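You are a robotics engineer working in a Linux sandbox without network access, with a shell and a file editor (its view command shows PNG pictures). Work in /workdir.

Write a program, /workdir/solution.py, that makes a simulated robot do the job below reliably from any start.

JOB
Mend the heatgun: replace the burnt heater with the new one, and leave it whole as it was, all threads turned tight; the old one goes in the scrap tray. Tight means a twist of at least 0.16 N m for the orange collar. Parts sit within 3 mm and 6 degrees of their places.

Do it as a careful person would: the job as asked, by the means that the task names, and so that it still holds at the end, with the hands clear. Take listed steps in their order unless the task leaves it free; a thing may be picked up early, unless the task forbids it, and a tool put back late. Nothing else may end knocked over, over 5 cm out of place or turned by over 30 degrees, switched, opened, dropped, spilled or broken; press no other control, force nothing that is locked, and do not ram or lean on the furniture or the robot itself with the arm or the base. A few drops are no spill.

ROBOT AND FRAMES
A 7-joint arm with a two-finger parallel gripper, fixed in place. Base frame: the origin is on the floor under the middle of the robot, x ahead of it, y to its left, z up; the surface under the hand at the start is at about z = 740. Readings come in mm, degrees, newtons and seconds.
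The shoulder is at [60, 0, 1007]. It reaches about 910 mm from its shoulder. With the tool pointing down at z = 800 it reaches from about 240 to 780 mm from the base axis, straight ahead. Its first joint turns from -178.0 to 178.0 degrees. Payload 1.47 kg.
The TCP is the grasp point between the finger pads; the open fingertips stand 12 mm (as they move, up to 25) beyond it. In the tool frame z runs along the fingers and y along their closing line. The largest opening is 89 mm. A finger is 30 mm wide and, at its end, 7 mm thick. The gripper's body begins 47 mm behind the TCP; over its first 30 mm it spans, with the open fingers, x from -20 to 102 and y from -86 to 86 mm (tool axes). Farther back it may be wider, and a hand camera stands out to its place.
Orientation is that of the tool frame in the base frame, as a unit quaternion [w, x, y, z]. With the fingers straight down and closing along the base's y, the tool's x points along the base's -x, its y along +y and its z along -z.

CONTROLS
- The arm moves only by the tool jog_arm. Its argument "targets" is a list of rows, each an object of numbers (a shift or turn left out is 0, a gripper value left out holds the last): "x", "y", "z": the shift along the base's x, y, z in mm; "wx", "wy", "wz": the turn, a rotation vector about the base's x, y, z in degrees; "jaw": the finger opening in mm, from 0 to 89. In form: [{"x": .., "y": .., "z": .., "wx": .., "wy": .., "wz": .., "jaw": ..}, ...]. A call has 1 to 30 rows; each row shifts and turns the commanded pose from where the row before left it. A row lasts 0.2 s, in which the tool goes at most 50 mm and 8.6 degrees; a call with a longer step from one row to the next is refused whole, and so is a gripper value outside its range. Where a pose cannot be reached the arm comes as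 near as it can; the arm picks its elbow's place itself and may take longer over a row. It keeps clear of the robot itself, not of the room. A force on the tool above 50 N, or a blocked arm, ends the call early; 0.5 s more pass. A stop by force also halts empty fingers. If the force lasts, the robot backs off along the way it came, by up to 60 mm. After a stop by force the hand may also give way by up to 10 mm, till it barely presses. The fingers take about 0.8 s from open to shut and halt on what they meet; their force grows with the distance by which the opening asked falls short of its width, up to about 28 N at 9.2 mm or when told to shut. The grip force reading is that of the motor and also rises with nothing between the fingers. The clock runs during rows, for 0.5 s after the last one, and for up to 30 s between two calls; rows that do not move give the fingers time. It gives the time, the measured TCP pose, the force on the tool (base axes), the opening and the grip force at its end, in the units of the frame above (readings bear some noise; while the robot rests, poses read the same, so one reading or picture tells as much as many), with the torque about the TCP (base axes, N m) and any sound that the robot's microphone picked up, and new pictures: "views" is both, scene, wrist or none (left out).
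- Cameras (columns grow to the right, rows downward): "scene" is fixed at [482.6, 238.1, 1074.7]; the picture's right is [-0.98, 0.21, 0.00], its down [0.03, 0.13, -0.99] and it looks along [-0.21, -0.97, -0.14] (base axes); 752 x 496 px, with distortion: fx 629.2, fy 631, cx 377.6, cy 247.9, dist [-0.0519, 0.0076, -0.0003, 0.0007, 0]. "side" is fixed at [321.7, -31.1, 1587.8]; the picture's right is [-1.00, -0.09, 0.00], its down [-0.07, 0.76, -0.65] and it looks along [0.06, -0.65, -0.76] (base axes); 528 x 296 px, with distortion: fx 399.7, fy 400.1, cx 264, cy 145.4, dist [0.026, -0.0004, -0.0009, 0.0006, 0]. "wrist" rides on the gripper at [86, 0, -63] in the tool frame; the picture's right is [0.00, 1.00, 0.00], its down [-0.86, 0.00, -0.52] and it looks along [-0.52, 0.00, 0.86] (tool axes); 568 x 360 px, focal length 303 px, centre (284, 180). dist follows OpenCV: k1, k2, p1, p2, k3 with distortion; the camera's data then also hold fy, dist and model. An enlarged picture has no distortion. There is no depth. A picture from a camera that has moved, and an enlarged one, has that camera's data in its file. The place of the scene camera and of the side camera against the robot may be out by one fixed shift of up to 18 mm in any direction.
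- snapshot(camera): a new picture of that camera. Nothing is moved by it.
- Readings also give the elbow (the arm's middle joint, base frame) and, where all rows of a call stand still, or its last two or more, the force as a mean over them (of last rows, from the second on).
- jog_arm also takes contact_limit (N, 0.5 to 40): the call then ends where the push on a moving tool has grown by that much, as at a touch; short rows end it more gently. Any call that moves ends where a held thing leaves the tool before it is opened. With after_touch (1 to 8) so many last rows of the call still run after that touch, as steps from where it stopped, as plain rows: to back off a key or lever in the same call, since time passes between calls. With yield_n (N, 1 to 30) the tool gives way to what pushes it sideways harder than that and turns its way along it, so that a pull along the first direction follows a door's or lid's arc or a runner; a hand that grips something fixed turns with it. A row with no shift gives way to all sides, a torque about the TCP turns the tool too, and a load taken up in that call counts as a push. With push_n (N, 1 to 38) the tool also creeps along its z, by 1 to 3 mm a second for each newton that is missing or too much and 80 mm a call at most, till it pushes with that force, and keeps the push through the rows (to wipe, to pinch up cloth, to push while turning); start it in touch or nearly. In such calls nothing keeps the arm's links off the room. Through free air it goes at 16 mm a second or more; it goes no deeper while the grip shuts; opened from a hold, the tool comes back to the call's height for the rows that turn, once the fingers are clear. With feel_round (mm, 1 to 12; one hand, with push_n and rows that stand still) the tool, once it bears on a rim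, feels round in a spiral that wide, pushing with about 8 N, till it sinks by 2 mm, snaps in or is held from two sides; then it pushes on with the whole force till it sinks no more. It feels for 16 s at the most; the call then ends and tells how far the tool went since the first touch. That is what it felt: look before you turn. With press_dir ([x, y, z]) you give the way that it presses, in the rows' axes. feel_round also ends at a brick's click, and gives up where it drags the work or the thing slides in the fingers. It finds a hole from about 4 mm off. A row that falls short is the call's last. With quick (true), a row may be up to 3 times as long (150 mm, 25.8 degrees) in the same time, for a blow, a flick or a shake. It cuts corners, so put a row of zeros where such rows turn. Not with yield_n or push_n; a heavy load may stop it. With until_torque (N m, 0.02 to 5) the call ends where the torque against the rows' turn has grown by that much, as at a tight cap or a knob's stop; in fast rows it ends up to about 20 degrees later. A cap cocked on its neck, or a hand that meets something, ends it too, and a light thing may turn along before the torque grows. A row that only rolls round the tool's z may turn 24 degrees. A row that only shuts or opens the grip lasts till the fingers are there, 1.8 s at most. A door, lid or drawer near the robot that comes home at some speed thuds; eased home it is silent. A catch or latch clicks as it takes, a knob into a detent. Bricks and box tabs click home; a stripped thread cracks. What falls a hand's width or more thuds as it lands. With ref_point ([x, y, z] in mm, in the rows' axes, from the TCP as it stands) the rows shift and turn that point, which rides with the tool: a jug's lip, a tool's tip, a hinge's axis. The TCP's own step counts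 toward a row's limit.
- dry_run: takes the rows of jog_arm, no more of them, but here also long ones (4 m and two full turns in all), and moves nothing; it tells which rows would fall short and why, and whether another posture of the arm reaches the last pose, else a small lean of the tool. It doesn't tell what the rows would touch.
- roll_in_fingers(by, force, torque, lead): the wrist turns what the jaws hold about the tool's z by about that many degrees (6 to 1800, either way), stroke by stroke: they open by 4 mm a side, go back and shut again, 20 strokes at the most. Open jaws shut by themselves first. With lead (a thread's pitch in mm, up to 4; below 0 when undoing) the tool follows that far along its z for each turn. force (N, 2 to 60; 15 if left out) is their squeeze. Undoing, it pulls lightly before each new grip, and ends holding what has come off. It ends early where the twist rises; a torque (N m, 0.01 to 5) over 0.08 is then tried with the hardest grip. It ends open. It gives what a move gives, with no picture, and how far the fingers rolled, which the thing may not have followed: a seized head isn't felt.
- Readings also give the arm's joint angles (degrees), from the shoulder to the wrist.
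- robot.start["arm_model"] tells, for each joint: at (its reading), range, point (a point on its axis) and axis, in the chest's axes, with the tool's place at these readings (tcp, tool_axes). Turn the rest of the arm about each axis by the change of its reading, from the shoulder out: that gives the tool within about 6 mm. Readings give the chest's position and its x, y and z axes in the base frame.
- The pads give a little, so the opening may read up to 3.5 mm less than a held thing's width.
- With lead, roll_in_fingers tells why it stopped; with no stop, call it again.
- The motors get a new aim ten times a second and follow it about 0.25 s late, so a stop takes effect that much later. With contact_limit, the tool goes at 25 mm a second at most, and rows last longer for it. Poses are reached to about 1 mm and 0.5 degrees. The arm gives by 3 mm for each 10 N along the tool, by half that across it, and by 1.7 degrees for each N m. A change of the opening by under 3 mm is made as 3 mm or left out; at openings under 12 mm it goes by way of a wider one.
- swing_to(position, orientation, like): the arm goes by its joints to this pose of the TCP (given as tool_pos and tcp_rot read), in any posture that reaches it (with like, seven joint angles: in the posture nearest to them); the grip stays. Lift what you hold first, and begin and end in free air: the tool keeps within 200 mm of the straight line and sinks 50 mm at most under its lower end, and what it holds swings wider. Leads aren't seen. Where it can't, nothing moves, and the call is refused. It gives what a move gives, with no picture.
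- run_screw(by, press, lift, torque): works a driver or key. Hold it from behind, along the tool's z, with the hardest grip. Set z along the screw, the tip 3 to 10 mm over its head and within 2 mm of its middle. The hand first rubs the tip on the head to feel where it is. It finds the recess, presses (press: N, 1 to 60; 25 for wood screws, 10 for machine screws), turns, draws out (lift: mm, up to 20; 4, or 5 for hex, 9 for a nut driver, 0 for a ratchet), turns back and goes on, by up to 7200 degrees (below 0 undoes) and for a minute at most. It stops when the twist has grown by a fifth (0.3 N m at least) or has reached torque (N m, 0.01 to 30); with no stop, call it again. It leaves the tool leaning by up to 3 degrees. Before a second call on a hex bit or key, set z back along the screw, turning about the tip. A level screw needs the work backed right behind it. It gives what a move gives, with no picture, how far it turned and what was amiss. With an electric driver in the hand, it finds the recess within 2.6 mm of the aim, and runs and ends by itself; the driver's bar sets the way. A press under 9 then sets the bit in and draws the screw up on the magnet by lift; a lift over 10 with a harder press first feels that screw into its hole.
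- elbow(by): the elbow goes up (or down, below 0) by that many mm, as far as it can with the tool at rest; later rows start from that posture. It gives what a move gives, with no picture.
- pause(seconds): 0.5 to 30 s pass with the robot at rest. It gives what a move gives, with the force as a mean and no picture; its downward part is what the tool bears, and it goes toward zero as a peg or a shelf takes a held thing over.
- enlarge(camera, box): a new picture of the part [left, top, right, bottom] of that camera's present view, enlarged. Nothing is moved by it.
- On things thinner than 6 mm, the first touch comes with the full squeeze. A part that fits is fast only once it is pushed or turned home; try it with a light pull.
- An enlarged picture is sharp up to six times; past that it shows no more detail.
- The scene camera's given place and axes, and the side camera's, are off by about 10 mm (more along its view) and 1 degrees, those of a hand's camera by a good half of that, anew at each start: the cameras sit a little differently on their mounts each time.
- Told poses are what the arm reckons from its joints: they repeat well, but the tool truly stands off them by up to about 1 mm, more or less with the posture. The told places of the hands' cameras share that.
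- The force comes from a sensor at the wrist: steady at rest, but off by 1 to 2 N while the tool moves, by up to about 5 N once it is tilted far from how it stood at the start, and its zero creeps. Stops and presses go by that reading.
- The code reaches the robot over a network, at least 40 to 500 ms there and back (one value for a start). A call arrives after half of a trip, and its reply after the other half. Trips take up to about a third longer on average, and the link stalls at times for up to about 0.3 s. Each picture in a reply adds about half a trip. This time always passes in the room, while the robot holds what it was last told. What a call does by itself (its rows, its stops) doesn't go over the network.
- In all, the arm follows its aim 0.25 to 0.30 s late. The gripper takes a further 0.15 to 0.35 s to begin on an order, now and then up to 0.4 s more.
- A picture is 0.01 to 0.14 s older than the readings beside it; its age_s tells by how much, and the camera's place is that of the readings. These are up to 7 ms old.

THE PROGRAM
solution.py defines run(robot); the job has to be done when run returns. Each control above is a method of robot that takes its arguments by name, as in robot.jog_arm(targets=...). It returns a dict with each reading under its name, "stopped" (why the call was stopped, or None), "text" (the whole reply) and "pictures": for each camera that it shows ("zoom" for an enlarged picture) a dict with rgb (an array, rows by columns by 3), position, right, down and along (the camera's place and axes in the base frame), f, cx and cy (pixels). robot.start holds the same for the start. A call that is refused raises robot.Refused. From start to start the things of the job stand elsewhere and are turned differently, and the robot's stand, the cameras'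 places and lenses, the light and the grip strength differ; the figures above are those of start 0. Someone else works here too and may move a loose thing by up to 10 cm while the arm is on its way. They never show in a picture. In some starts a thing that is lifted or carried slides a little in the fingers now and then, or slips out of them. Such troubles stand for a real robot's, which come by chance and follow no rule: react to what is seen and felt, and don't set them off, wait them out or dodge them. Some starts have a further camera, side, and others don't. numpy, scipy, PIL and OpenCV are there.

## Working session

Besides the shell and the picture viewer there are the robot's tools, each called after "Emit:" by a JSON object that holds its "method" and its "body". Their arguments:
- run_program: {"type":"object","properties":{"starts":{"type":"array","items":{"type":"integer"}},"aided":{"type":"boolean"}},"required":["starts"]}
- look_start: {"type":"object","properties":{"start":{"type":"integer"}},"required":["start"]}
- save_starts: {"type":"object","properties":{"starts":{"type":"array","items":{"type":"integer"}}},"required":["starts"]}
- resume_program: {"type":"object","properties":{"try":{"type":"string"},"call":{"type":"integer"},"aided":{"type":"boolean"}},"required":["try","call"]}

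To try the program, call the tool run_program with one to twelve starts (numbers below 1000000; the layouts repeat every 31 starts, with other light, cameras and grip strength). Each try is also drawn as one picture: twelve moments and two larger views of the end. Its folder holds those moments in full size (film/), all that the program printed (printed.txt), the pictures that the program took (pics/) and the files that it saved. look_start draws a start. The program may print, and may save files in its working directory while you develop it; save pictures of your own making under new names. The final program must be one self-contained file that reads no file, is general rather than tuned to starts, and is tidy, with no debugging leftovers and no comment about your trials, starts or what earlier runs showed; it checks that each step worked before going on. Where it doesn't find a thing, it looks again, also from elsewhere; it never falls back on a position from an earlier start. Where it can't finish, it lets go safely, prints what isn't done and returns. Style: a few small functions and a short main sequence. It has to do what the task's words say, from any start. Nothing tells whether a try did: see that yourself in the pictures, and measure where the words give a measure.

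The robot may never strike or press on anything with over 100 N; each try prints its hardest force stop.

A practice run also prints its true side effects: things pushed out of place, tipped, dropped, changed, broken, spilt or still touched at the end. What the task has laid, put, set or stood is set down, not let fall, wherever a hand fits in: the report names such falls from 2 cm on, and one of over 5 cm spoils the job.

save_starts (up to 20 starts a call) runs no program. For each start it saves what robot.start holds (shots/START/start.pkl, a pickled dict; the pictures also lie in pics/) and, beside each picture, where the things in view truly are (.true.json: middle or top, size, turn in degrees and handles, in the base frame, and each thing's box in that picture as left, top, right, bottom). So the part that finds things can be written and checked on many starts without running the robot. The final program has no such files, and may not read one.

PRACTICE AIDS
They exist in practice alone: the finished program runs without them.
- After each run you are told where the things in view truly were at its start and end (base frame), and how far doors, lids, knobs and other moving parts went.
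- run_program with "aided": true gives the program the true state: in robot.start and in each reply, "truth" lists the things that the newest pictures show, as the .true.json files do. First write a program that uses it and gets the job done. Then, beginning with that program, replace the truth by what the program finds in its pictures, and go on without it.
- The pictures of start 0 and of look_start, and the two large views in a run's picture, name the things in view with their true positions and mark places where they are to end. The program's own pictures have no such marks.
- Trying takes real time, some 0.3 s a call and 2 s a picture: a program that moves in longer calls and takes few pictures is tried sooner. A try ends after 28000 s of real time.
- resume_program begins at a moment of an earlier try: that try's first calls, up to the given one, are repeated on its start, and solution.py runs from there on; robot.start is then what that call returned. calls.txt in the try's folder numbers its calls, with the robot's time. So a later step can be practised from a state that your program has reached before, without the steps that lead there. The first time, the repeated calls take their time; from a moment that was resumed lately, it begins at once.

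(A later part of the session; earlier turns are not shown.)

```bash
cd /workdir && cat src/e_steps.py ex/h.py show.sh ed.py
```

```text
# ---------------------------------------------------------------- the collar

def collar_pose(job, turn, back=8):
    R = aim(job.arm.bearing(job.gun) + turn, SIDE)
    return at(job.gun, SOCKET + 10.5) - back * R[:, 2], R


def stroke(job, start, end, rise=(0, 0), **guards):
    """Swing the hand round the gun's axis; gives the turn at which it stopped."""
    count = int(abs(end - start) / 7.6) + 1
    poses = [collar_pose(job, turn) for turn in np.linspace(start, end, count + 1)[1:]]
    job.arm.follow([(p + z * UP, R) for (p, R), z in zip(poses, np.linspace(*rise, count))], **guards)
    return wrap(heading_of(job.arm.R[:, 1]) + 90 - job.arm.bearing(job.gun))


def collar_height(job):
    """How far the collar stands above its tight place, as seen from beside the gun."""
    arm = job.arm
    sideways = level(arm.bearing(job.gun) + 90)
    pose, score = fit(job.look(job.gun, 50), COLLAR, Pose(job.gun - 6 * UP, UP), [sideways, UP])
    if score < MATCH:
        raise Trouble("the collar is not on the gun")
    return pose.foot[2] - (SOCKET - 9)


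def reach_collar(job):
    arm = job.arm
    p, R = collar_pose(job, 0, 95)
    arm.travel(p + 20 * UP, R)
    arm.jaw(74)
    if not arm.move(collar_pose(job, 0)[0], step=5, contact_limit=8):
        raise Trouble("the fingers met the gun beside the collar")


def leave_collar(job, turn):
    job.arm.jaw(74)
    stroke(job, turn, 0)
    job.arm.go(collar_pose(job, 0, 95)[0] + 20 * UP, step=15)


def grip_collar(job, jaw=0):
    if abs(job.arm.jaw(jaw) - COLLAR.width) > 3.5:
        raise Trouble("the fingers did not close on the collar")


def unscrew_collar(job):
    """Turn the collar, a quarter turn at a time, till it lifts freely."""
    reach_collar(job)
    turn = 0
    for _ in range(30):
        turn = stroke(job, turn, -45)
        grip_collar(job)
        turn = stroke(job, turn, 45, (0, 0.5))
        if not holds_fast(job):
            return leave_collar(job, turn)
        job.arm.jaw(74)
    raise Trouble("the collar does not come loose")


def twist(job, turn):
    """Turn the collar on by single degrees till the twist is firm; gives the twist and the hand's turn."""
    arm = job.arm
    grip_collar(job)
    rest = arm.torque[2]
    for _ in range(6):
        turn = stroke(job, turn, turn - 1)
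        if arm.torque[2] - rest > FIRM:
            break
    return arm.torque[2] - rest, turn


def tighten_collar(job):
    """Run the collar down with a light grip, which slips before the thread is strained, and make it tight."""
    arm = job.arm
    reach_collar(job)
    turn = stroke(job, 0, 45)
    for _ in range(36):
        grip_collar(job, COLLAR.width - 5)
        turn = stroke(job, turn, -45, (-1, -1.5), until_torque=0.55)
        stopped, loaded = arm.stopped, arm.torque[2]
        arm.jaw(74)
        if stopped or loaded - arm.torque[2] > 0.15:
            torque, turn = twist(job, turn)
            if torque > FIRM:
                leave_collar(job, turn)
                if collar_height(job) > 3:
                    unscrew_collar(job)
                    raise Trouble("the collar jammed before it was down")
                return print(f"The collar is tight: {torque:.2f} N m.")
            arm.jaw(74)
        if turn < -20:
            turn = stroke(job, turn, 45)
    raise Trouble("the collar does not get tight")


# ---------------------------------------------------------------- the steps

def find_the_work(job):
    job.gun = find_gun(job)
    calibrate(job)
    survey(job)
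    spot(job, NEW, job.overlook(job.on_gun(np.array(150), np.array(20)), 450))


def take_off(job, part, seat):
    """Lift a part off the gun and stand it on a free place of the bench."""
    arm = job.arm
    take_from_gun(job, part, seat)
    if not arm.move(at(arm.p, SOCKET + 85 + part.grip), step=5, contact_limit=12):
        let_go(job)
        raise Trouble(f"the {part.name} does not come off")
    place = free_spot(job, 80, arm.polar(arm.bearing(job.gun) + 18, 560, TABLE))
    if lower(job, carry_over(job, place, 30)[2]) > 12:
        raise Trouble(f"something is in the way of the {part.name}")
    let_go(job)


def put_on(job, part, seat):
    """Fetch a part from the bench and lower it over the heater."""
    if job.held is None:
        take_from_bench(job, part, find(job, part))
    clearance = SOCKET + 87 - seat
    if not feel_down(job, carry_over(job, at(job.gun, seat), clearance), 8 if part is BARREL else 4):
        job.arm.go(job.arm.p + clearance * UP, step=10)
        raise Trouble(f"the {part.name} does not go down")
    let_go(job)
    del job.places[part.name]


def scrap_old_heater(job):
    arm = job.arm
    take_from_gun(job, OLD, SOCKET - 10)
    start, rest = arm.tcp[2], arm.force
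    while arm.tcp[2] < start + 11:
        pull = arm.force - rest
        if pull[2] < -42 or arm.p[2] > start + 45:
            raise Trouble("the burnt heater does not come out")
        arm.move(arm.p + at(0.3 * pull, 2))
    centre = find_tray(job)
    check_hold(job)
    options = []
    for slope in (30, 40, 50, 60):
        for off in range(-75, 76, 15):
            heading = arm.bearing(centre) + off
            axis = aim(heading, 90 - slope)[:, 2] * -1
            foot = centre + 33 * level(heading) + max(8.5 * np.cos(np.radians(slope)), 0) * UP
            p, R = tool_for(job, Pose(foot, axis), aim(heading, TOP + 90 - slope))
            options.append((slope / 8 + abs(off) / 30, p, R, OLD.width + 14))
    lay(job, options, 10)


def fit_new_heater(job):
    arm = job.arm
    upend(job, NEW)
    target = Pose(at(job.gun, SOCKET), UP)
    options = [(abs(off), *tool_for(job, target, aim(arm.bearing(job.gun) + off, SIDE)), NEW.width + 16)
               for off in range(-45, 46, 15)]
    p, R = choose(job, options)[1:3]
    arm.travel(p + 30 * UP, R)
    check_hold(job)
    p, R = tool_for(job, target, R)
    arm.go(p + 10 * UP, R)
    check_hold(job)
    p, R = tool_for(job, target, R)
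    arm.go(p + 6 * UP, R)
    lower(job, p[2], 2)
    press(job, 12)
    if arm.tcp[2] > p[2] - 2:
        raise Trouble("the new heater does not enter the socket")
    let_go(job)
    del job.places[NEW.name]
    hover(job, NEW, at(job.gun, SOCKET - 5))
    take_upright(job, NEW, at(job.gun, SOCKET - 2))
    arm.jaw(NEW.width + 4)
    arm.move(at(arm.p, FLANGE - 3), step=2, contact_limit=3)
    arm.jaw(0)
    press(job, 42)
    if arm.tcp[2] > FLANGE + 2 or not holds_fast(job):
        raise Trouble("the new heater is not fast")
    let_go(job)
    del job.places[NEW.name]


STEPS = [("find the gun", find_the_work),
         ("unscrew the collar", unscrew_collar),
         ("take the barrel off", lambda job: take_off(job, BARREL, SOCKET)),
         ("take the sleeve and the spacer off", lambda job: take_off(job, STACK, SOCKET + 6)),
         ("put the burnt heater in the scrap tray", scrap_old_heater),
         ("fit the new heater", fit_new_heater),
         ("put the sleeve and the spacer back", lambda job: put_on(job, STACK, SOCKET + 6)),
         ("put the barrel back", lambda job: put_on(job, BARREL, SOCKET)),
         ("tighten the collar", tighten_collar)]


def run(robot):
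    job = Job(robot)
    for number, (name, step) in enumerate(STEPS):
        try:
            step(job)
        except Trouble as trouble:
            print(f"Stopped: {trouble}. Not done: {', '.join(name for name, _ in STEPS[number:])}.")
            return
    job.arm.rise()
    print("The heatgun is mended.")


# ======== development harness
import pickle as _pk, traceback as _tb, sys as _sys
np.set_printoptions(precision=1,suppress=True,linewidth=200)
_out=open('out.txt','w'); _S=dict(n=0,truth={},t=0,job=None,pic=0)
def _log(*a): print(*a,file=_out,flush=True)
class _Spy:
    def __init__(s,r): s._r=r; s.start=r.start; s.Refused=r.Refused
    def __getattr__(s,n):
        f=getattr(s._r,n)
        def g(**k):
            _S['n']+=1
            try: r=f(**k)
            except s.Refused as e: _log('   #%d %s REFUSED %s'%(_S['n'],n,e)); raise
            if r.get('truth'):
                _S['now']={t['name']:t for t in r['truth']}; _S['truth'].update(_S['now'])
            if 'time_s' in r:
                _S['t']=r['time_s']; fr=_sys._getframe(1); names=[]
                while fr and len(names)<3:
                    nm=fr.f_code.co_name
                    if nm not in ('follow','<genexpr>','move','go','w','<lambda>'): names.append(nm)
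                    fr=fr.f_back
                _log('   #%d %.0fs %s p%s F%s Tz%.2f w%.1f q%s %s %s %s'%(_S['n'],r['time_s'],'<'.join(names[:2]),np.array(r['tool_pos']),np.array(r['wrist_force']),r['ft_torque'][2],r['grip_width'],str([round(q) for q in r['joint angles']]).replace(' ',''),('STOP '+r['stopped'][:60]) if r['stopped'] else '',('HEARD '+str(r['heard'])) if r.get('heard') else '',r.get('hardest press of base, trunk or arm so far','')))
            return r
        return g
_TN={'new heater':'heater','burnt heater':'burnt heater','collar':'orange collar','sleeve with the spacer':'brown sleeve','barrel with the collar':'steel barrel','sleeve':'brown sleeve','spacer':'blue spacer','barrel':'steel barrel'}
_fit=fit
def fit(view,part,pose,*a,**k):
    p,s=_fit(view,part,pose,*a,**k); t=_S.get('now',{}).get(_TN.get(part.name)); e=''
    if t:
        c=p.foot+t['size'][2]/2*p.axis; e='ERR %s tilt %.1f/%s'%(c-t['centre'],np.degrees(np.arccos(p.axis[2])),t['tilt'])
    im=view.picture['rgb'][:,:,::-1].copy()
    for c,px,n,sp in outline(view,part,p):
        for q in px[::2]: cv2.circle(im,(int(q[0]*16),int(q[1]*16)),12,(0,255,0),-1,cv2.LINE_AA,4)
    _S['pic']+=1; cv2.imwrite('fit%03d.jpg'%_S['pic'],im)
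    _log('  fit%03d #%d %s %s s%.2f foot%s moved%s turn%.1f %s'%(_S['pic'],_S['n'],_sys._getframe(1).f_code.co_name,part.name,s,p.foot,p.foot-pose.foot,np.degrees(np.arccos(min(1,p.axis@pose.axis))),e))
    return p,s
_sight=sight
def sight(job,part,seat):
    r=_sight(job,part,seat); _log('  sight',r,'gun',job.gun,'mount',job.mount)
    if part.name=='burnt heater' and job.held:
        for view,seen,h in job.sightings:
            view.remount(job.mount); e=(at(job.gun,h)-view.eye)@view.axes-seen; u=unit(seen); _log('     res %.2f %.2f %.2f'%(*(e-u*(e@u))[:2],e@u),'seen',seen)
        _pk.dump([({k:v for k,v in view.picture.items() if k!='rgb'},seen,h) for view,seen,h in job.sightings],open('sight.pkl','wb'))
    return r
_choose=choose
def choose(job,options,without=None):
    b=_choose(job,options,without); _log('  choose',len(options),b and ('%.1f'%b[0],b[1],'head %.0f lean %.0f'%(wrap(heading_of(b[2][:,1])+90-job.arm.bearing(b[1])),np.degrees(np.arctan2(b[2][2,0],-b[2][2,2]))),b[3:])); return b
_T=Trouble.__init__
def _ti(s,*a): _log('TROUBLE',type(s).__name__,*a); _T(s,*a)
Trouble.__init__=_ti
def _wrap(name,f):
    def w(job):
        _S['job']=job; _log('STEP',name,'call',_S['n'],'t',_S['t']); f(job)
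        if name.startswith('find'):
            _log('  gun',job.gun,'mount',job.mount,'handle %.0f'%job.handle,'tray',job.tray is not None and job.tray.mean(0))
            cv2.imwrite('map.png',np.dstack([job.bare*120,np.clip((job.heights()-TABLE)*3,0,255),job.board*.9])[::-1].astype(np.uint8))
        _log('  state',_S['n'],{k:(v['centre'],v['tilt']) for k,v in _S['truth'].items() if 'centre' in v and k!='leaflet'})
    return name,w
STEPS=[_wrap(*s) for s in STEPS]
_run=run
def run(robot):
    try: _run(_Spy(robot))
    except Exception: _log(_tb.format_exc()); print('CRASH',_tb.format_exc()[-300:])
# show.sh run [pattern]: condensed log
cut -c1-${W:-170} $1/out.txt | grep -v "stroke<unscrew\|jaw<grip_collar\|holds_fast<unscrew\|jaw<unscrew\|rise<travel\|swing<\|  state\|travel<" | sed 's/q\[[-0-9,]*\]//; s/  */ /g'
import re
def sub(f,a,b):
    f='/workdir/src/'+f if '/' not in f else f
    s=open(f).read(); assert s.count(a)==1,(f,a,s.count(a)); open(f,'w').write(s.replace(a,b))
def subfn(f,name,new):
    f='/workdir/src/'+f if '/' not in f else f
    s=open(f).read(); i=s.index('\ndef %s('%name)+1; j=re.search(r'\n\n\n|\n*\Z',s[i:]).start()+i
    open(f,'w').write(s[:i]+new.strip('\n')+s[j:])
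```

View /workdir/start0/pics/000_scene.png

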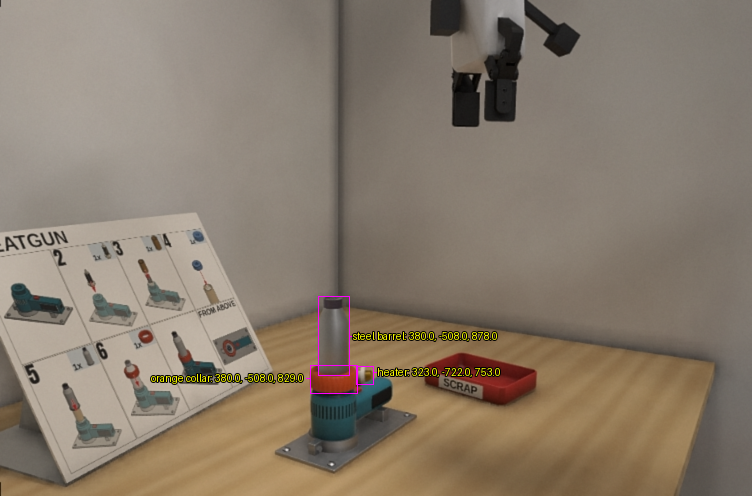

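```bash
cd /workdir && ls runs runs/017_start2 runs/017_start1 | head -120 && W=190 sh show.sh runs/017_start3 | sed -n '1,175p'
```

```text
runs:
003_start5
004_start6
005_start6
006_start6
007_start6
008_start6
009_start6
010_start6
011_start18
011_start19
011_start22
011_start25
011_start27
011_start37
011_start49
011_start50
011_start53
011_start56
011_start58
011_start6
013_start23
014_start0
014_start1
014_start13
014_start14
014_start19
014_start25
014_start28
014_start30
014_start5
014_start8
014_start9
015_start6
016_start6
017_start0
017_start1
017_start2
017_start3
017_start4
017_start5
018_start5
019_start5
020_start5
021_start4

runs/017_start1:
calls.txt
film
film.png
fit001.jpg
fit002.jpg
fit003.jpg
fit004.jpg
fit005.jpg
fit006.jpg
fit007.jpg
fit008.jpg
fit009.jpg
fit010.jpg
fit011.jpg
fit012.jpg
fit013.jpg
fit014.jpg
fit015.jpg
fit016.jpg
map.png
out.txt
pics
printed.txt
sight.pkl
solution.py

runs/017_start2:
calls.txt
film
film.png
fit001.jpg
fit002.jpg
fit003.jpg
fit004.jpg
fit005.jpg
fit006.jpg
fit007.jpg
fit008.jpg
fit009.jpg
fit010.jpg
fit011.jpg
fit012.jpg
fit013.jpg
fit014.jpg
fit015.jpg
fit016.jpg
fit017.jpg
fit018.jpg
fit019.jpg
fit020.jpg
fit021.jpg
fit022.jpg
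fit023.jpg
fit024.jpg
fit025.jpg
fit026.jpg
fit027.jpg
fit028.jpg
fit029.jpg
map.png
out.txt
pics
printed.txt
sight.pkl
solution.py
STEP find the gun call 0 t 0
 #1 1s find_gun<find_the_work p[ 315.2 357.1 1148.9] F[0.3 0.2 0.1] Tz0.00 w88.7 
 #2 2s find_gun<find_the_work p[ 321.8 366.4 1149.7] F[0.3 0.3 0.5] Tz0.00 w88.7 
 fit001 #5 find_gun collar s0.57 foot[513. 453.3 819. ] moved[-0.1 -1.3 0. ] turn0.0 ERR [ 5. 2.3 -0.5] tilt 0.0/0
 #6 8s calibrate<find_the_work p[ 471.1 411. 1114.8] F[ 0.7 0.2 -0.2] Tz0.02 w88.7 
 fit002 #7 sight collar s0.78 foot[511.3 452.8 825.2] moved[-1.7 -0.5 6.2] turn0.0 ERR [3.3 1.8 5.7] tilt 0.0/0
 sight True gun [511.2 452.7 828. ] mount [ 0. -0.1 5.9 -0. 0. 0. ]
 #8 12s calibrate<find_the_work p[ 435.9 375.4 1015.3] F[-0.4 0.8 0.2] Tz0.01 w88.7 
 fit003 #9 sight collar s0.59 foot[507.2 454.3 818. ] moved[-4. 1.6 -1. ] turn0.0 ERR [-0.8 3.3 -1.5] tilt 0.0/0
 sight True gun [508.3 451.7 828. ] mount [-1.1 2. 5.8 -0.1 -0. 0. ]
 #10 14s calibrate<find_the_work p[499.5 439.4 964.9] F[-0.3 0. 0.8] Tz-0.01 w88.7 
 fit004 #11 sight collar s0.55 foot[507.6 451.4 817.6] moved[-0.7 -0.3 -1.4] turn0.0 ERR [-0.4 0.4 -1.9] tilt 0.0/0
 sight True gun [508. 452. 828.] mount [ 0.9 3. 5.4 0. -0.4 -0.4]
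 #12 17s calibrate<find_the_work p[530.6 470.7 964.9] F[ 0.2 0. -0.3] Tz0.00 w88.7 
 fit005 #13 sight collar s0.56 foot[508.8 451.1 819.8] moved[ 0.8 -0.9 0.8] turn0.0 ERR [0.8 0.1 0.3] tilt 0.0/0
 sight True gun [507.8 451.3 828. ] mount [-1.3 2.8 6.2 -0.1 -0. -0.3]
 #14 21s calibrate<find_the_work p[498.3 439.7 965.1] F[0.3 0.2 0. ] Tz-0.01 w88.7 
 fit006 #15 sight collar s0.55 foot[508.1 451.3 818.1] moved[ 0.3 -0. -0.9] turn0.0 ERR [ 0.1 0.3 -1.4] tilt 0.0/0
 sight True gun [507.9 451.2 828. ] mount [-1.3 3.2 6.3 -0. -0. -0.3]
 #16 23s calibrate<find_the_work p[ 435.2 376. 1014.6] F[-0.2 -0.1 -0.2] Tz0.00 w88.7 
 fit007 #17 sight collar s0.59 foot[508.4 451.9 818.6] moved[ 0.4 0.7 -0.4] turn0.0 ERR [ 0.4 0.9 -0.9] tilt 0.0/0
 sight True gun [508. 451.2 828. ] mount [-1.3 3.3 6.5 -0. 0. -0.3]
 #18 27s calibrate<find_the_work p[449.3 389.3 984.7] F[-0.1 0.2 0.1] Tz-0.01 w88.7 
 fit008 #19 sight collar s0.44 foot[508.1 451. 820.2] moved[ 0. -0.2 1.2] turn0.0 ERR [0.1 0. 0.7] tilt 0.0/0
 sight True gun [508. 451.2 828. ] mount [-1.4 3.2 6.6 -0. 0. -0.3]
 #20 29s calibrate<find_the_work p[ 406.6 347.1 1015.2] F[ 0.3 0.5 -0.9] Tz-0.03 w88.7 
 fit009 #21 sight collar s0.58 foot[508.1 451.1 818.9] moved[ 0.1 -0.1 -0.1] turn0.0 ERR [ 0.1 0.1 -0.6] tilt 0.0/0
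 sight True gun [508. 451.2 828. ] mount [-1.4 3.2 6.6 -0. 0. -0.3]
 fit010 #28 resting_pose new heater s0.48 foot[811.3 252. 757. ] moved[0.6 0.2 0. ] turn4.8 ERR [2.1 0. 0.1] tilt 96.0/96
 gun [508. 451.2 828. ] mount [-1.4 3.2 6.6 -0. 0. -0.3] handle -44 tray [611.9 235. ]
STEP unscrew the collar call 28 t 34.1
 #31 40s jaw<reach_collar p[445.8 388.6 893.6] F[ 1. -0.5 -1.6] Tz0.15 w74.1 
 #32 45s reach_collar<unscrew_collar p[502.6 446. 841.3] F[ 0.9 -0.2 -2. ] Tz0.11 w74.1 
 #110 205s jaw<leave_collar p[508. 443.7 842.1] F[-0.7 1.4 -0.1] Tz-0.10 w74.1 
 #111 207s stroke<leave_collar p[503.3 445.5 841.4] F[ 1. -0.5 -1. ] Tz0.14 w74.1 
 #112 209s leave_collar<unscrew_collar p[445.6 388.7 894.5] F[ 1.4 -0.6 -1.8] Tz0.20 w74.1 
STEP take the barrel off call 112 t 208.8
 #117 218s jaw<hover p[508.2 450.6 963.4] F[0.4 1. 0.1] Tz0.00 w67.9 
 #118 219s take_upright<take_from_gun p[508.2 450.6 963.4] F[0.3 0.8 0.2] Tz0.00 w56.1 
 #119 222s take_upright<take_from_gun p[507.7 451.5 893.2] F[ 0.3 0.4 -0.3] Tz0.00 w56.1 
 #120 223s settle<take_upright p[508.5 450.8 892.7] F[ 0.2 0.3 -0.2] Tz0.00 w56.1 
 #121 224s settle<take_upright p[507.4 451.6 892.8] F[ 0.2 0.6 -0.3] Tz0.00 w56.1 
 #122 225s settle<take_upright p[508.5 450.9 892.9] F[ 0.1 0.8 -0.2] Tz-0.01 w56.1 
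 #123 227s jaw<close_on p[508.6 450.9 892.9] F[ 0.3 0.7 -0.1] Tz0.00 w37.5 
 #124 231s take_off<run p[508.2 450.9 979.1] F[ 0.2 0.4 -1.1] Tz-0.01 w37.5 
 fit011 #129 check_hold barrel with the collar s0.52 foot[313.3 498.8 767.1] moved[-0.4 -1. -3.1] turn0.5 ERR [ 0.1 -1.6 -2.9] tilt 0.5/0
 #130 239s carry_over<take_off p[314.3 501.5 837.9] F[ 0.3 0.6 -0.3] Tz0.00 w37.5 
 #131 240s lower<take_off p[314.1 501.2 818. ] F[-0.1 0. -0.4] Tz0.00 w37.5 
 #132 243s lower<take_off p[314.6 501.7 805. ] F[-0.2 -0.7 3.1] Tz0.02 w37.5 
 #133 245s jaw<let_go p[314.5 501.7 802.9] F[0.1 0.3 0.1] Tz0.01 w53.9 
STEP take the sleeve and the spacer off call 133 t 244.9
 #138 254s jaw<hover p[508.3 451.5 929.6] F[ 0.3 0.5 -0.1] Tz-0.01 w60.8 
 fit012 #139 sight sleeve with the spacer s0.57 foot[507. 449.8 833.5] moved[-1.1 -1.4 -0.5] turn0.0 ERR [-1. -1.2 -0.5] tilt 0.0/0
 sight True gun [508. 451.1 828. ] mount [-1.6 2.3 6.7 -0.2 0.1 -0.3]
 #140 255s take_upright<take_from_gun p[508.3 451.5 929.6] F[0.3 0.5 0.2] Tz0.00 w48.7 
 #141 258s take_upright<take_from_gun p[508. 451.2 885.2] F[0.2 0.5 0.5] Tz0.00 w48.7 
 #142 260s jaw<close_on p[507.9 451.3 885.1] F[0.2 0.5 0.5] Tz0.00 w30.7 
 fit013 #143 sight sleeve with the spacer s0.42 foot[506.7 450.1 833.8] moved[-1.3 -1. -0.2] turn0.0 ERR [-0.3 -0.9 -0.2] tilt 0.0/0
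 sight True gun [507.9 451. 828. ] mount [-1.4 1.5 6.9 -0.4 0.1 -0.3]
 #144 264s take_off<run p[507.6 451.2 964. ] F[ 0.3 0.3 -0.1] Tz0.00 w30.7 
 fit014 #149 check_hold sleeve with the spacer s0.41 foot[219. 451.8 769. ] moved[-0.1 -0.7 -1.2] turn0.7 ERR [-0. -1.5 -1. ] tilt 0.7/0
 #150 273s carry_over<take_off p[219.6 454.1 821.9] F[-0.1 0.7 0. ] Tz-0.01 w30.7 
 #151 275s lower<take_off p[219.6 453.9 802. ] F[-0.2 0.6 0.7] Tz-0.01 w30.7 
 #152 277s lower<take_off p[220.3 454.3 791.1] F[0.4 0.2 1.1] Tz0.00 w30.7 STOP stopped in row 8: the force on the tool changed by as much a 
 #153 279s jaw<let_go p[220.3 454.4 791.1] F[0.1 0.3 0.6] Tz0.00 w45.9 
STEP put the burnt heater in the scrap tray call 153 t 279.0
 #158 289s jaw<hover p[507.1 451.2 928.2] F[0. 0.1 0. ] Tz0.00 w52.1 
 fit015 #159 sight burnt heater s0.66 foot[507.3 450.4 815.3] moved[-0.6 -0.6 -2.7] turn0.0 ERR [-0.7 -0.6 -3.2] tilt 0.0/0
 sight True gun [507.9 451. 828. ] mount [-1.4 1.8 6.7 -0.3 0.1 -0.3]
 #160 291s take_upright<take_from_gun p[507.1 451.2 928.3] F[ 0.1 -0.1 0. ] Tz0.00 w40.3 
 #161 294s take_upright<take_from_gun p[507.2 450.7 868. ] F[ 0.4 -0.1 0.5] Tz0.01 w40.0 
 #162 295s settle<take_upright p[508.2 451.4 868.1] F[0.5 0.1 0.2] Tz0.01 w40.0 
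 #163 296s jaw<close_on p[507.8 451.1 868.1] F[0.3 0.2 0.5] Tz-0.02 w22.0 
 fit016 #164 sight burnt heater s0.53 foot[507.2 450. 815.8] moved[-0.7 -1. -2.2] turn0.0 ERR [ 0.2 -1. -2.7] tilt 0.0/0
 sight True gun [508. 451.1 828. ] mount [-1.5 1.9 6.5 -0.3 0.1 -0.3]
 res 0.06 -0.33 -0.34 seen [ -1.3 -22.1 377.8]
 res -0.43 -0.02 -0.87 seen [105. -21.9 270.3]
 res 0.07 0.41 -1.86 seen [ 15.6 -10.8 220.9]
 res 0.06 0.14 -0.10 seen [ -0.9 16.7 230.7]
 res 0.06 0.33 -1.30 seen [-13. -7.9 222.6]
 res 0.32 -0.07 -1.16 seen [-103.9 -20.5 270.9]
 res -0.03 0.19 0.61 seen [ -0.9 -97.6 206.3]
 res -0.09 -0.04 -0.46 seen [ -0.7 -93.6 288.6]
 res -0.15 -0.65 -1.04 seen [ 0.7 16.3 154.3]
 res 0.18 -0.91 -0.81 seen [ 0.6 32.5 112.2]
 res 0.03 0.18 -2.58 seen [ 1.2 11.6 162.4]
 res -0.12 0.25 -2.35 seen [ 0.7 35.1 106.5]
 #165 298s scrap_old_heater<run p[507.8 451.1 868.1] F[ 1.1 1. -3.3] Tz-0.01 w22.0 
 #166 299s scrap_old_heater<run p[507.8 451.1 868.1] F[ 1.6 1.5 -8. ] Tz-0.01 w22.0 
 #167 299s scrap_old_heater<run p[508. 451.3 868.2] F[ 0.7 -1. -13. ] Tz0.00 w22.0 
 #168 300s scrap_old_heater<run p[508.2 451.3 870.2] F[ 1.3 0.5 -13.6] Tz0.00 w22.0 
 #169 301s scrap_old_heater<run p[511.6 454.6 886.7] F[-0.2 0.3 1.3] Tz0.00 w22.0 HEARD pop 
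 fit017 #182 check_hold burnt heater s0.52 foot[535.6 482.9 970.2] moved[-1.4 -1.1 -0.5] turn3.7 ERR [0.3 0.3 0.2] tilt 20.9/25
 choose 44 ('5.0', array([607. , 233.9, 781.5]), 'head -0 lean 63', (36,))
 #185 323s lay<scrap_old_heater p[607. 234. 803.5] F[ 1.3 -0.6 -1.9] Tz0.14 w22.0 
 #186 325s lower<lay p[606.9 234.1 791.8] F[ 1.6 -0.7 -1.9] Tz0.18 w22.0 
 #187 327s lower<lay p[608.1 234.2 780.2] F[ 1.5 -1. -1.2] Tz0.21 w22.0 STOP stopped in row 8: the force on the tool changed by as much a 
 #188 329s jaw<let_go p[606.9 233.6 780.2] F[ 1.5 -1.2 -1.9] Tz0.22 w35.6 
STEP fit the new heater call 188 t 328.8
 fit018 #193 resting_pose new heater s0.09 foot[634. 244. 757.] moved[1.3 1.4 0. ] turn0.2 ERR [-220. -56.9 0.1] tilt 96.0/96
 fit019 #194 resting_pose new heater s0.41 foot[809.5 251.5 757. ] moved[ 0.2 -0.1 0. ] turn4.8 ERR [ 0.3 -0.5 0.1] tilt 96.0/96
 choose 2 None
 choose 384 ('4.3', array([819.1, 287.5, 765.1]), 'head -36 lean 35', (89, True, (3.75, -90, 35, 0)))
 #197 342s jaw<take_lying p[799.1 292.5 832. ] F[ 1.8 -0.7 -1.1] Tz0.02 w88.3 
 fit020 #198 take_lying new heater s0.55 foot[809.1 251.3 757. ] moved[-0.4 -0.2 0. ] turn0.0 ERR [-0.2 -0.7 0.1] tilt 96.0/96
 #199 343s take_lying<upend p[799.1 292.5 832. ] F[ 1.5 -0.8 -1.1] Tz0.03 w88.3 
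 #200 347s take_lying<upend p[819. 287. 764.9] F[ 1.5 -1.2 -1.4] Tz0.06 w88.3 
 #201 349s jaw<close_on p[818.9 287.4 765.6] F[ 1.3 -0.9 -1.5] Tz0.05 w75.3 
 choose 13 ('0.0', array([371. , 312. , 765.1]), 'head -90 lean 35', (89.3,))
 #206 359s lay<upend p[371.2 311.9 787.1] F[ 1.6 -1.4 -0.7] Tz-0.01 w75.3 
 #207 361s lower<lay p[371.2 312.1 775.4] F[ 1.8 -1.5 -1.2] Tz-0.01 w75.3 
 #208 363s lower<lay p[371.3 312.3 765.5] F[ 1. -1.9 -0.1] Tz0.03 w75.3 STOP stopped in row 7: the force on the tool changed by as much a 
 #209 364s jaw<let_go p[371.3 312.3 765.5] F[ 1.2 -1.7 -0.7] Tz0.03 w88.7 
 fit021 #214 resting_pose new heater s0.13 foot[236.4 448.7 757. ] moved[ 3.2 -4.8 0. ] turn6.4 ERR [-167.4 143.2 0.1] tilt 96.0/96
 fit022 #215 resting_pose new heater s0.08 foot[639. 245.1 757. ] moved[-3.1 0.4 0. ] turn1.4 ERR [241.9 -94.2 0.1] tilt 96.0/96
 fit023 #216 resting_pose new heater s0.45 foot[340.8 290.4 757. ] moved[0.5 0.1 0. ] turn3.1 ERR [ 0. -0.1 0.1] tilt 96.0/96
 choose 2 ('0.0', array([375. , 322.4, 771.6]), 'head -3 lean -28', (40, False, (0, 0, -28, 0)))
 #219 378s jaw<take_lying p[387.5 334.5 839.8] F[ 0.2 -0.4 0.8] Tz-0.03 w88.7 
 fit024 #220 take_lying new heater s0.29 foot[341. 289.5 757. ] moved[ 0.2 -1. 0. ] turn0.0 ERR [ 0.2 -1.1 0.1] tilt 96.0/96
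 #221 380s take_lying<upend p[387.4 333.4 839.6] F[ 0.1 -0.4 0.8] Tz-0.03 w40.3 
 #222 384s take_lying<upend p[375.6 321.4 771.6] F[-0.3 0.1 1.1] Tz0.02 w40.3 
 #223 386s jaw<close_on p[375.5 321.6 771.8] F[0. 0.1 1.1] Tz0.01 w22.0 
 choose 7 ('0.0', array([494.1, 437.1, 873.4]), 'head 0 lean 68', (38,))
 fit025 #228 check_hold new heater s0.37 foot[507.4 451.2 855.7] moved[-0.2 -0.5 -2. ] turn0.7 ERR [ 0.8 -0.4 -2.8] tilt 0.8/0
 #229 396s fit_new_heater<run p[494. 436.9 885.7] F[ 0.8 -0.5 -0.9] Tz0.15 w22.0 
 fit026 #230 check_hold new heater s0.37 foot[507.8 450.9 836.8] moved[-0.2 0.2 -1.7] turn0.6 ERR [ 1.1 -0.8 -3.7] tilt 0.6/1
 #231 398s fit_new_heater<run p[493.9 437.3 882.8] F[ 1. -0.8 -1.3] Tz0.18 w22.0 
 #232 399s lower<fit_new_heater p[494.3 436.8 871.8] F[ 0.9 -0.5 -1.7] Tz0.14 w22.0 
 #233 400s press<fit_new_heater p[494. 436.3 870.8] F[-0.5 -1.8 1.2] Tz0.13 w22.0 
 #234 401s press<fit_new_heater p[493.6 436. 870.3] F[ 0.3 -1.2 2.3] Tz0.15 w22.0 
 #235 402s press<fit_new_heater p[493.5 435.9 869.8] F[-0.3 -2.1 4.3] Tz0.16 w22.0 
 #236 403s press<fit_new_heater p[493.4 435.8 869.3] F[-0.4 -1.7 6.4] Tz0.18 w22.0 
 #237 404s press<fit_new_heater p[493.2 435.8 868.9] F[ 0.2 -1.9 7.6] Tz0.14 w22.0 
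 #238 405s press<fit_new_heater p[493.4 435.7 867.4] F[-0.3 -2. 8.8] Tz0.09 w22.0 
 #239 405s press<fit_new_heater p[493.3 435.6 867.2] F[ 0.2 -0.6 9.9] Tz0.08 w22.0 
 #240 406s press<fit_new_heater p[492.7 435.6 866.9] F[-0.4 -1.2 12.3] Tz0.09 w22.0 
 #241 408s press<fit_new_heater p[493.7 436.1 867.2] F[ 2.2 0.1 -0.8] Tz0.21 w22.0 
 #242 409s jaw<let_go p[492.3 435.5 867.2] F[ 1.2 -0.3 -1.3] Tz0.14 w37.5 
 #247 418s jaw<hover p[507.9 450.8 933.7] F[ 0.3 0. -0.1] Tz0.00 w51.5 
 #248 420s take_upright<fit_new_heater p[507.9 450.8 933.7] F[ 0.2 0. -0.1] Tz0.00 w39.7 
 #249 423s take_upright<fit_new_heater p[508. 450.8 876.1] F[ 0. 0. -0.2] Tz0.00 w39.7 
 #250 425s jaw<close_on p[508.1 451. 876.4] F[0. 0.1 0.4] Tz0.01 w22.0 
 #251 426s jaw<fit_new_heater p[508.1 450.9 876.4] F[0.3 0.1 0.3] Tz0.00 w25.7 
 #252 428s fit_new_heater<run p[508.2 451. 865.4] F[ 0.1 -0.3 0.5] Tz0.00 w25.7 STOP stopped in row 8: the force on the tool changed by as much a 
 #253 431s jaw<fit_new_heater p[508.2 451.2 866.3] F[-0.1 -0.5 2.5] Tz0.02 w22.0 
 #254 432s press<fit_new_heater p[508.2 451.2 866.3] F[-1.1 -1.4 5.2] Tz0.01 w22.0 
 #255 432s press<fit_new_heater p[508.2 451.2 866.3] F[-2.2 -2.7 8.1] Tz0.01 w22.0 
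 #256 433s press<fit_new_heater p[508. 451. 866.3] F[-1. -2.1 9.7] Tz0.02 w22.0 
 #257 434s press<fit_new_heater p[507.9 450.9 866.3] F[-1.1 -1.3 11. ] Tz0.00 w22.0 
 #258 435s press<fit_new_heater p[507.9 450.9 866.3] F[-2. -2.5 13.6] Tz0.01 w22.0 
 #259 436s press<fit_new_heater p[507.9 450.9 866. ] F[-3.2 -3.8 16.4] Tz0.01 w22.0 
 #260 437s press<fit_new_heater p[507.8 450.6 865.9] F[-0.6 -1. 17.2] Tz0.01 w22.0 
 #261 438s press<fit_new_heater p[507.8 450.6 865.8] F[-0.9 -1. 18.6] Tz0.00 w22.0 
 #262 438s press<fit_new_heater p[507.8 450.6 865.5] F[-1.9 -2.3 21.2] Tz0.00 w22.0 
 #263 439s press<fit_new_heater p[507.6 450.5 864.8] F[-3. -3.4 23.8] Tz0.01 w22.0 
 #264 440s press<fit_new_heater p[507.5 450.4 864.7] F[-2.3 -2.7 24.7] Tz0.00 w22.0 
 #265 441s press<fit_new_heater p[507.7 450.4 861.5] F[ 0.7 0.5 -0.2] Tz0.00 w22.0 STOP stopped in row 1: the force on the tool passed its limit at HEARD snap 
 #266 442s press<fit_new_heater p[507.7 450.4 861.5] F[ 0.3 0.2 -0.2] Tz0.01 w22.0 
 #267 443s holds_fast<fit_new_heater p[507.7 450.4 861.5] F[ 2. 1.6 -0.7] Tz0.00 w22.0 
 #268 444s holds_fast<fit_new_heater p[507.7 450.4 861.5] F[-0.2 -0.6 -0.5] Tz0.01 w22.0 
 #269 446s jaw<let_go p[507.7 450.4 861.5] F[-0.2 0. -0.1] Tz-0.01 w37.5 
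STEP put the sleeve and the spacer back call 269 t 446.1
 fit027 #274 resting_pose sleeve with the spacer s0.53 foot[219.8 453.9 740. ] moved[0.1 0.2 0. ] turn0.0 ERR [-0.2 -0.1 0. ] tilt 0.0/0
 #277 457s jaw<hover p[220.2 453.6 836.5] F[0.3 0.4 0.6] Tz0.00 w60.5 
 fit028 #278 take_from_bench sleeve with the spacer s0.48 foot[219.8 453.6 740. ] moved[-0. -0.3 0. ] turn0.0 ERR [-0.2 -0.4 0. ] tilt 0.0/0
 #279 458s take_upright<take_from_bench p[220.1 453.6 836.5] F[0.3 0. 0.6] Tz0.00 w48.4 
 #280 461s take_upright<take_from_bench p[220.3 453.5 790.8] F[-0.1 -0.2 0.3] Tz0.00 w48.4 
 #281 462s settle<take_upright p[219.1 453.6 791.1] F[-0.1 -0.1 -0.1] Tz0.00 w48.4 
 #282 463s settle<take_upright p[220.3 453.5 790.7] F[-0.2 -0.4 0.2] Tz0.00 w48.4 
 #283 464s settle<take_upright p[220.2 453.5 790.7] F[-0.1 -0.1 0. ] Tz0.00 w48.4 
 #284 466s jaw<close_on p[220.2 453.9 791.9] F[ 0.3 -1.1 2.8] Tz0.00 w30.7 
 fit029 #289 check_hold sleeve with the spacer s0.39 foot[507.6 451.1 914.7] moved[-0.1 -0.1 -0.5] turn0.4 ERR [-0.5 -1.1 -0.3] tilt 0.5/0
 #290 475s carry_over<put_on p[508.5 452.2 968.2] F[ 0. -0.2 -0.3] Tz0.01 w30.7 
 #291 476s settle<feel_down p[508.2 451.6 967.4] F[ 0. 0. -0.5] Tz0.00 w30.7 
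 #292 477s settle<feel_down p[509.5 451.3 968.5] F[ 0.2 -0.4 -0.7] Tz0.01 w30.7 
```

```bash
cd /workdir && W=170 sh show.sh runs/017_start2 | sed -n '/STEP take the sleeve/,/STEP put the burnt/p'; grep -A14 "STEP take the sleeve" runs/017_start2/out.txt | cut -c1-150 | tail -3;  grep -B3 -A3 thud runs/017_start2/out.txt | cut -c1-170; W=170 sh show.sh runs/017_start1 | sed -n '/STEP put the burnt/,$p' | grep -v " res "
```

```text
STEP take the sleeve and the spacer off call 130 t 265.9
 #135 276s jaw<hover p[ 40.6 627. 929.4] F[0.1 0. 0. ] Tz0.01 w60.8 
 fit012 #136 sight sleeve with the spacer s0.60 foot[ 39.9 626. 833.3] moved[ 0. -1.7 -0.7] turn0.0 ERR [-0.1 -2. -0.7] tilt 0.0/0
 sight True gun [ 39.9 627.6 828. ] mount [ 2.5 0.7 -2. 0.1 0.3 0. ]
 #137 278s take_upright<take_from_gun p[ 40.6 627. 929.5] F[ 0.2 0.1 -0.1] Tz0.01 w48.8 
 #138 281s take_upright<take_from_gun p[ 40.8 626.8 884.4] F[ 0.1 -0.1 0. ] Tz0.01 w48.8 
 #139 282s settle<take_upright p[ 40.1 628. 886.2] F[ 0.2 0. -0.1] Tz0.00 w48.8 
 #140 283s settle<take_upright p[ 39.4 627.5 884.3] F[ 0.2 0.1 -0.2] Tz0.01 w48.8 
 #141 284s settle<take_upright p[ 40.6 627.7 884.7] F[0.2 0. 0. ] Tz0.01 w48.8 
 #142 287s jaw<close_on p[ 40.7 627.7 884.5] F[ 0.2 0.1 -0.1] Tz0.01 w30.8 
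 fit013 #143 sight sleeve with the spacer s0.47 foot[ 40.6 625.8 833.6] moved[ 0.7 -1.8 -0.4] turn0.0 ERR [-0.4 -2.2 -0.4] tilt 0.0/0
 sight True gun [ 40. 627.5 828. ] mount [ 2.2 -0.1 -1.9 -0. 0.4 0.1]
 #144 291s take_off<run p[ 40.1 626.9 964.3] F[ 0.2 0. -0.3] Tz0.00 w30.8 
 fit014 #149 check_hold sleeve with the spacer s0.43 foot[-66.7 428.4 769.3] moved[-0.1 -0.7 -0.5] turn0.5 ERR [-0.6 -1.7 -0.7] tilt 0.3/0
 #150 301s carry_over<take_off p[-66.8 430.7 821. ] F[ 0.1 0. -0.1] Tz0.01 w30.8 
 #151 302s lower<take_off p[-67.2 430.9 800.8] F[0.2 0.2 0. ] Tz0.01 w30.8 
 #152 305s lower<take_off p[-66.9 431. 790.7] F[ 0.4 -0.1 0.7] Tz0.01 w30.8 STOP stopped in row 8: the force on the tool changed by as much a 
 #153 306s jaw<let_go p[-67. 431. 790.6] F[0.2 0.1 0.3] Tz0.01 w47.2 
STEP put the burnt heater in the scrap tray call 153 t 306.5
   #141 284s settle<take_upright p[ 40.6 627.7 884.7] F[0.2 0.  0. ] Tz0.01 w48.8 q[87,28,6,96,-4,46,2]   
   #142 287s jaw<close_on p[ 40.7 627.7 884.5] F[ 0.2  0.1 -0.1] Tz0.01 w30.8 q[87,28,6,96,-4,46,2]   
  fit013 #143 sight sleeve with the spacer s0.47 foot[ 40.6 625.8 833.6] moved[ 0.7 -1.8 -0.4] turn0.0 ERR [-0.4 -2.2 -0.4] tilt 0.0/0
   #250 468s take_upright<take_from_bench p[-67.  430.3 791.2] F[ 0.3 -0.1 -0.6] Tz0.03 w48.4 q[104,10,2,142,-2,18,1]   
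   #251 471s jaw<close_on p[-66.8 430.6 791.4] F[ 0.3 -0.1  0. ] Tz0.03 w30.8 q[104,10,2,142,-2,18,1]   
   #252 473s rise<travel p[-66.9 430.1 861.7] F[ 0.4  0.  -0.4] Tz0.03 w30.8 q[102,-1,4,140,0,30,0]   
   #253 475s rise<travel p[ -66.7  430.4 1015.8] F[ 0.3  0.1 -0.3] Tz0.03 w31.6 q[100,-13,6,126,2,58,-1]  HEARD thud 
   #254 478s travel<carry_over p[  40.6  628.  1014.4] F[ 0.2 -0.2 -0.4] Tz0.02 w31.6 q[95,22,-4,83,2,64,-1]   
   #255 479s travel<carry_over p[ 40.  628.1 966.6] F[ 0.3 -0.1  0.1] Tz0.03 w31.6 q[95,23,-4,90,2,57,-1]   
  fit025 #256 check_hold sleeve with the spacer s0.36 foot[ 39.9 631.2 894.1] moved[ -0.2   3.4 -21.1] turn3.7 ERR [-51.  189.5 163. ] tilt 4.1/90
STEP put the burnt heater in the scrap tray call 151 t 271.2
 #156 280s jaw<hover p[ 378.3 -577.7 928.2] F[ 0.1 -0.4 0.3] Tz0.00 w52.1 
 fit015 #157 sight burnt heater s0.64 foot[ 378.8 -576.9 815.4] moved[-0.2 0.9 -2.6] turn0.0 ERR [-1.2 1.1 -3.1] tilt 0.0/0
 sight True gun [ 379.1 -577.9 828. ] mount [ 3.3 -2.9 9.1 0.1 0.1 -0.3]
 #158 282s take_upright<take_from_gun p[ 378.3 -577.7 928.2] F[ 0. -0.1 0.2] Tz0.00 w40.1 
 #159 285s take_upright<take_from_gun p[ 378.2 -577.8 867.7] F[ 0.1 -0.2 0.2] Tz0.01 w40.1 
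 #160 286s settle<take_upright p[ 379.3 -578. 867.8] F[0. 0. 0.] Tz0.01 w40.1 
 #161 288s jaw<close_on p[ 379.7 -577.6 868.1] F[0.1 0. 0.6] Tz0.00 w22.1 
 fit016 #162 sight burnt heater s0.52 foot[ 377.2 -574.5 812.9] moved[-1.9 3.4 -5.1] turn0.0 ERR [-2.8 3.5 -5.6] tilt 0.0/0
 sight True gun [ 379.1 -577.9 828. ] mount [ 3.2 -3. 8.9 0.1 0.1 -0.3]
 #163 289s scrap_old_heater<run p[ 379.7 -577.6 868.1] F[ 0.6 -1.1 -3.2] Tz0.00 w22.1 
 #164 290s scrap_old_heater<run p[ 379.7 -577.7 868.1] F[ 1.4 0.2 -8. ] Tz-0.01 w22.1 
 #165 290s scrap_old_heater<run p[ 379.7 -577.7 868.1] F[ 1.3 -1.1 -13.2] Tz0.02 w22.1 
 #166 291s scrap_old_heater<run p[ 379.8 -577.8 868.2] F[ 0.2 -0.9 -15.5] Tz0.01 w22.1 
 #167 292s scrap_old_heater<run p[ 379.9 -577.8 868.1] F[ 0.3 -2.1 -17.9] Tz0.01 w22.1 
 #168 293s scrap_old_heater<run p[ 379.7 -577.8 868.8] F[ 1.3 -1.4 -18.6] Tz0.00 w22.1 
 #169 294s scrap_old_heater<run p[ 381. -581.3 885.2] F[ 1.3 -2.4 0.5] Tz0.00 w22.1 
TROUBLE Trouble the arm did not get where it was sent
```

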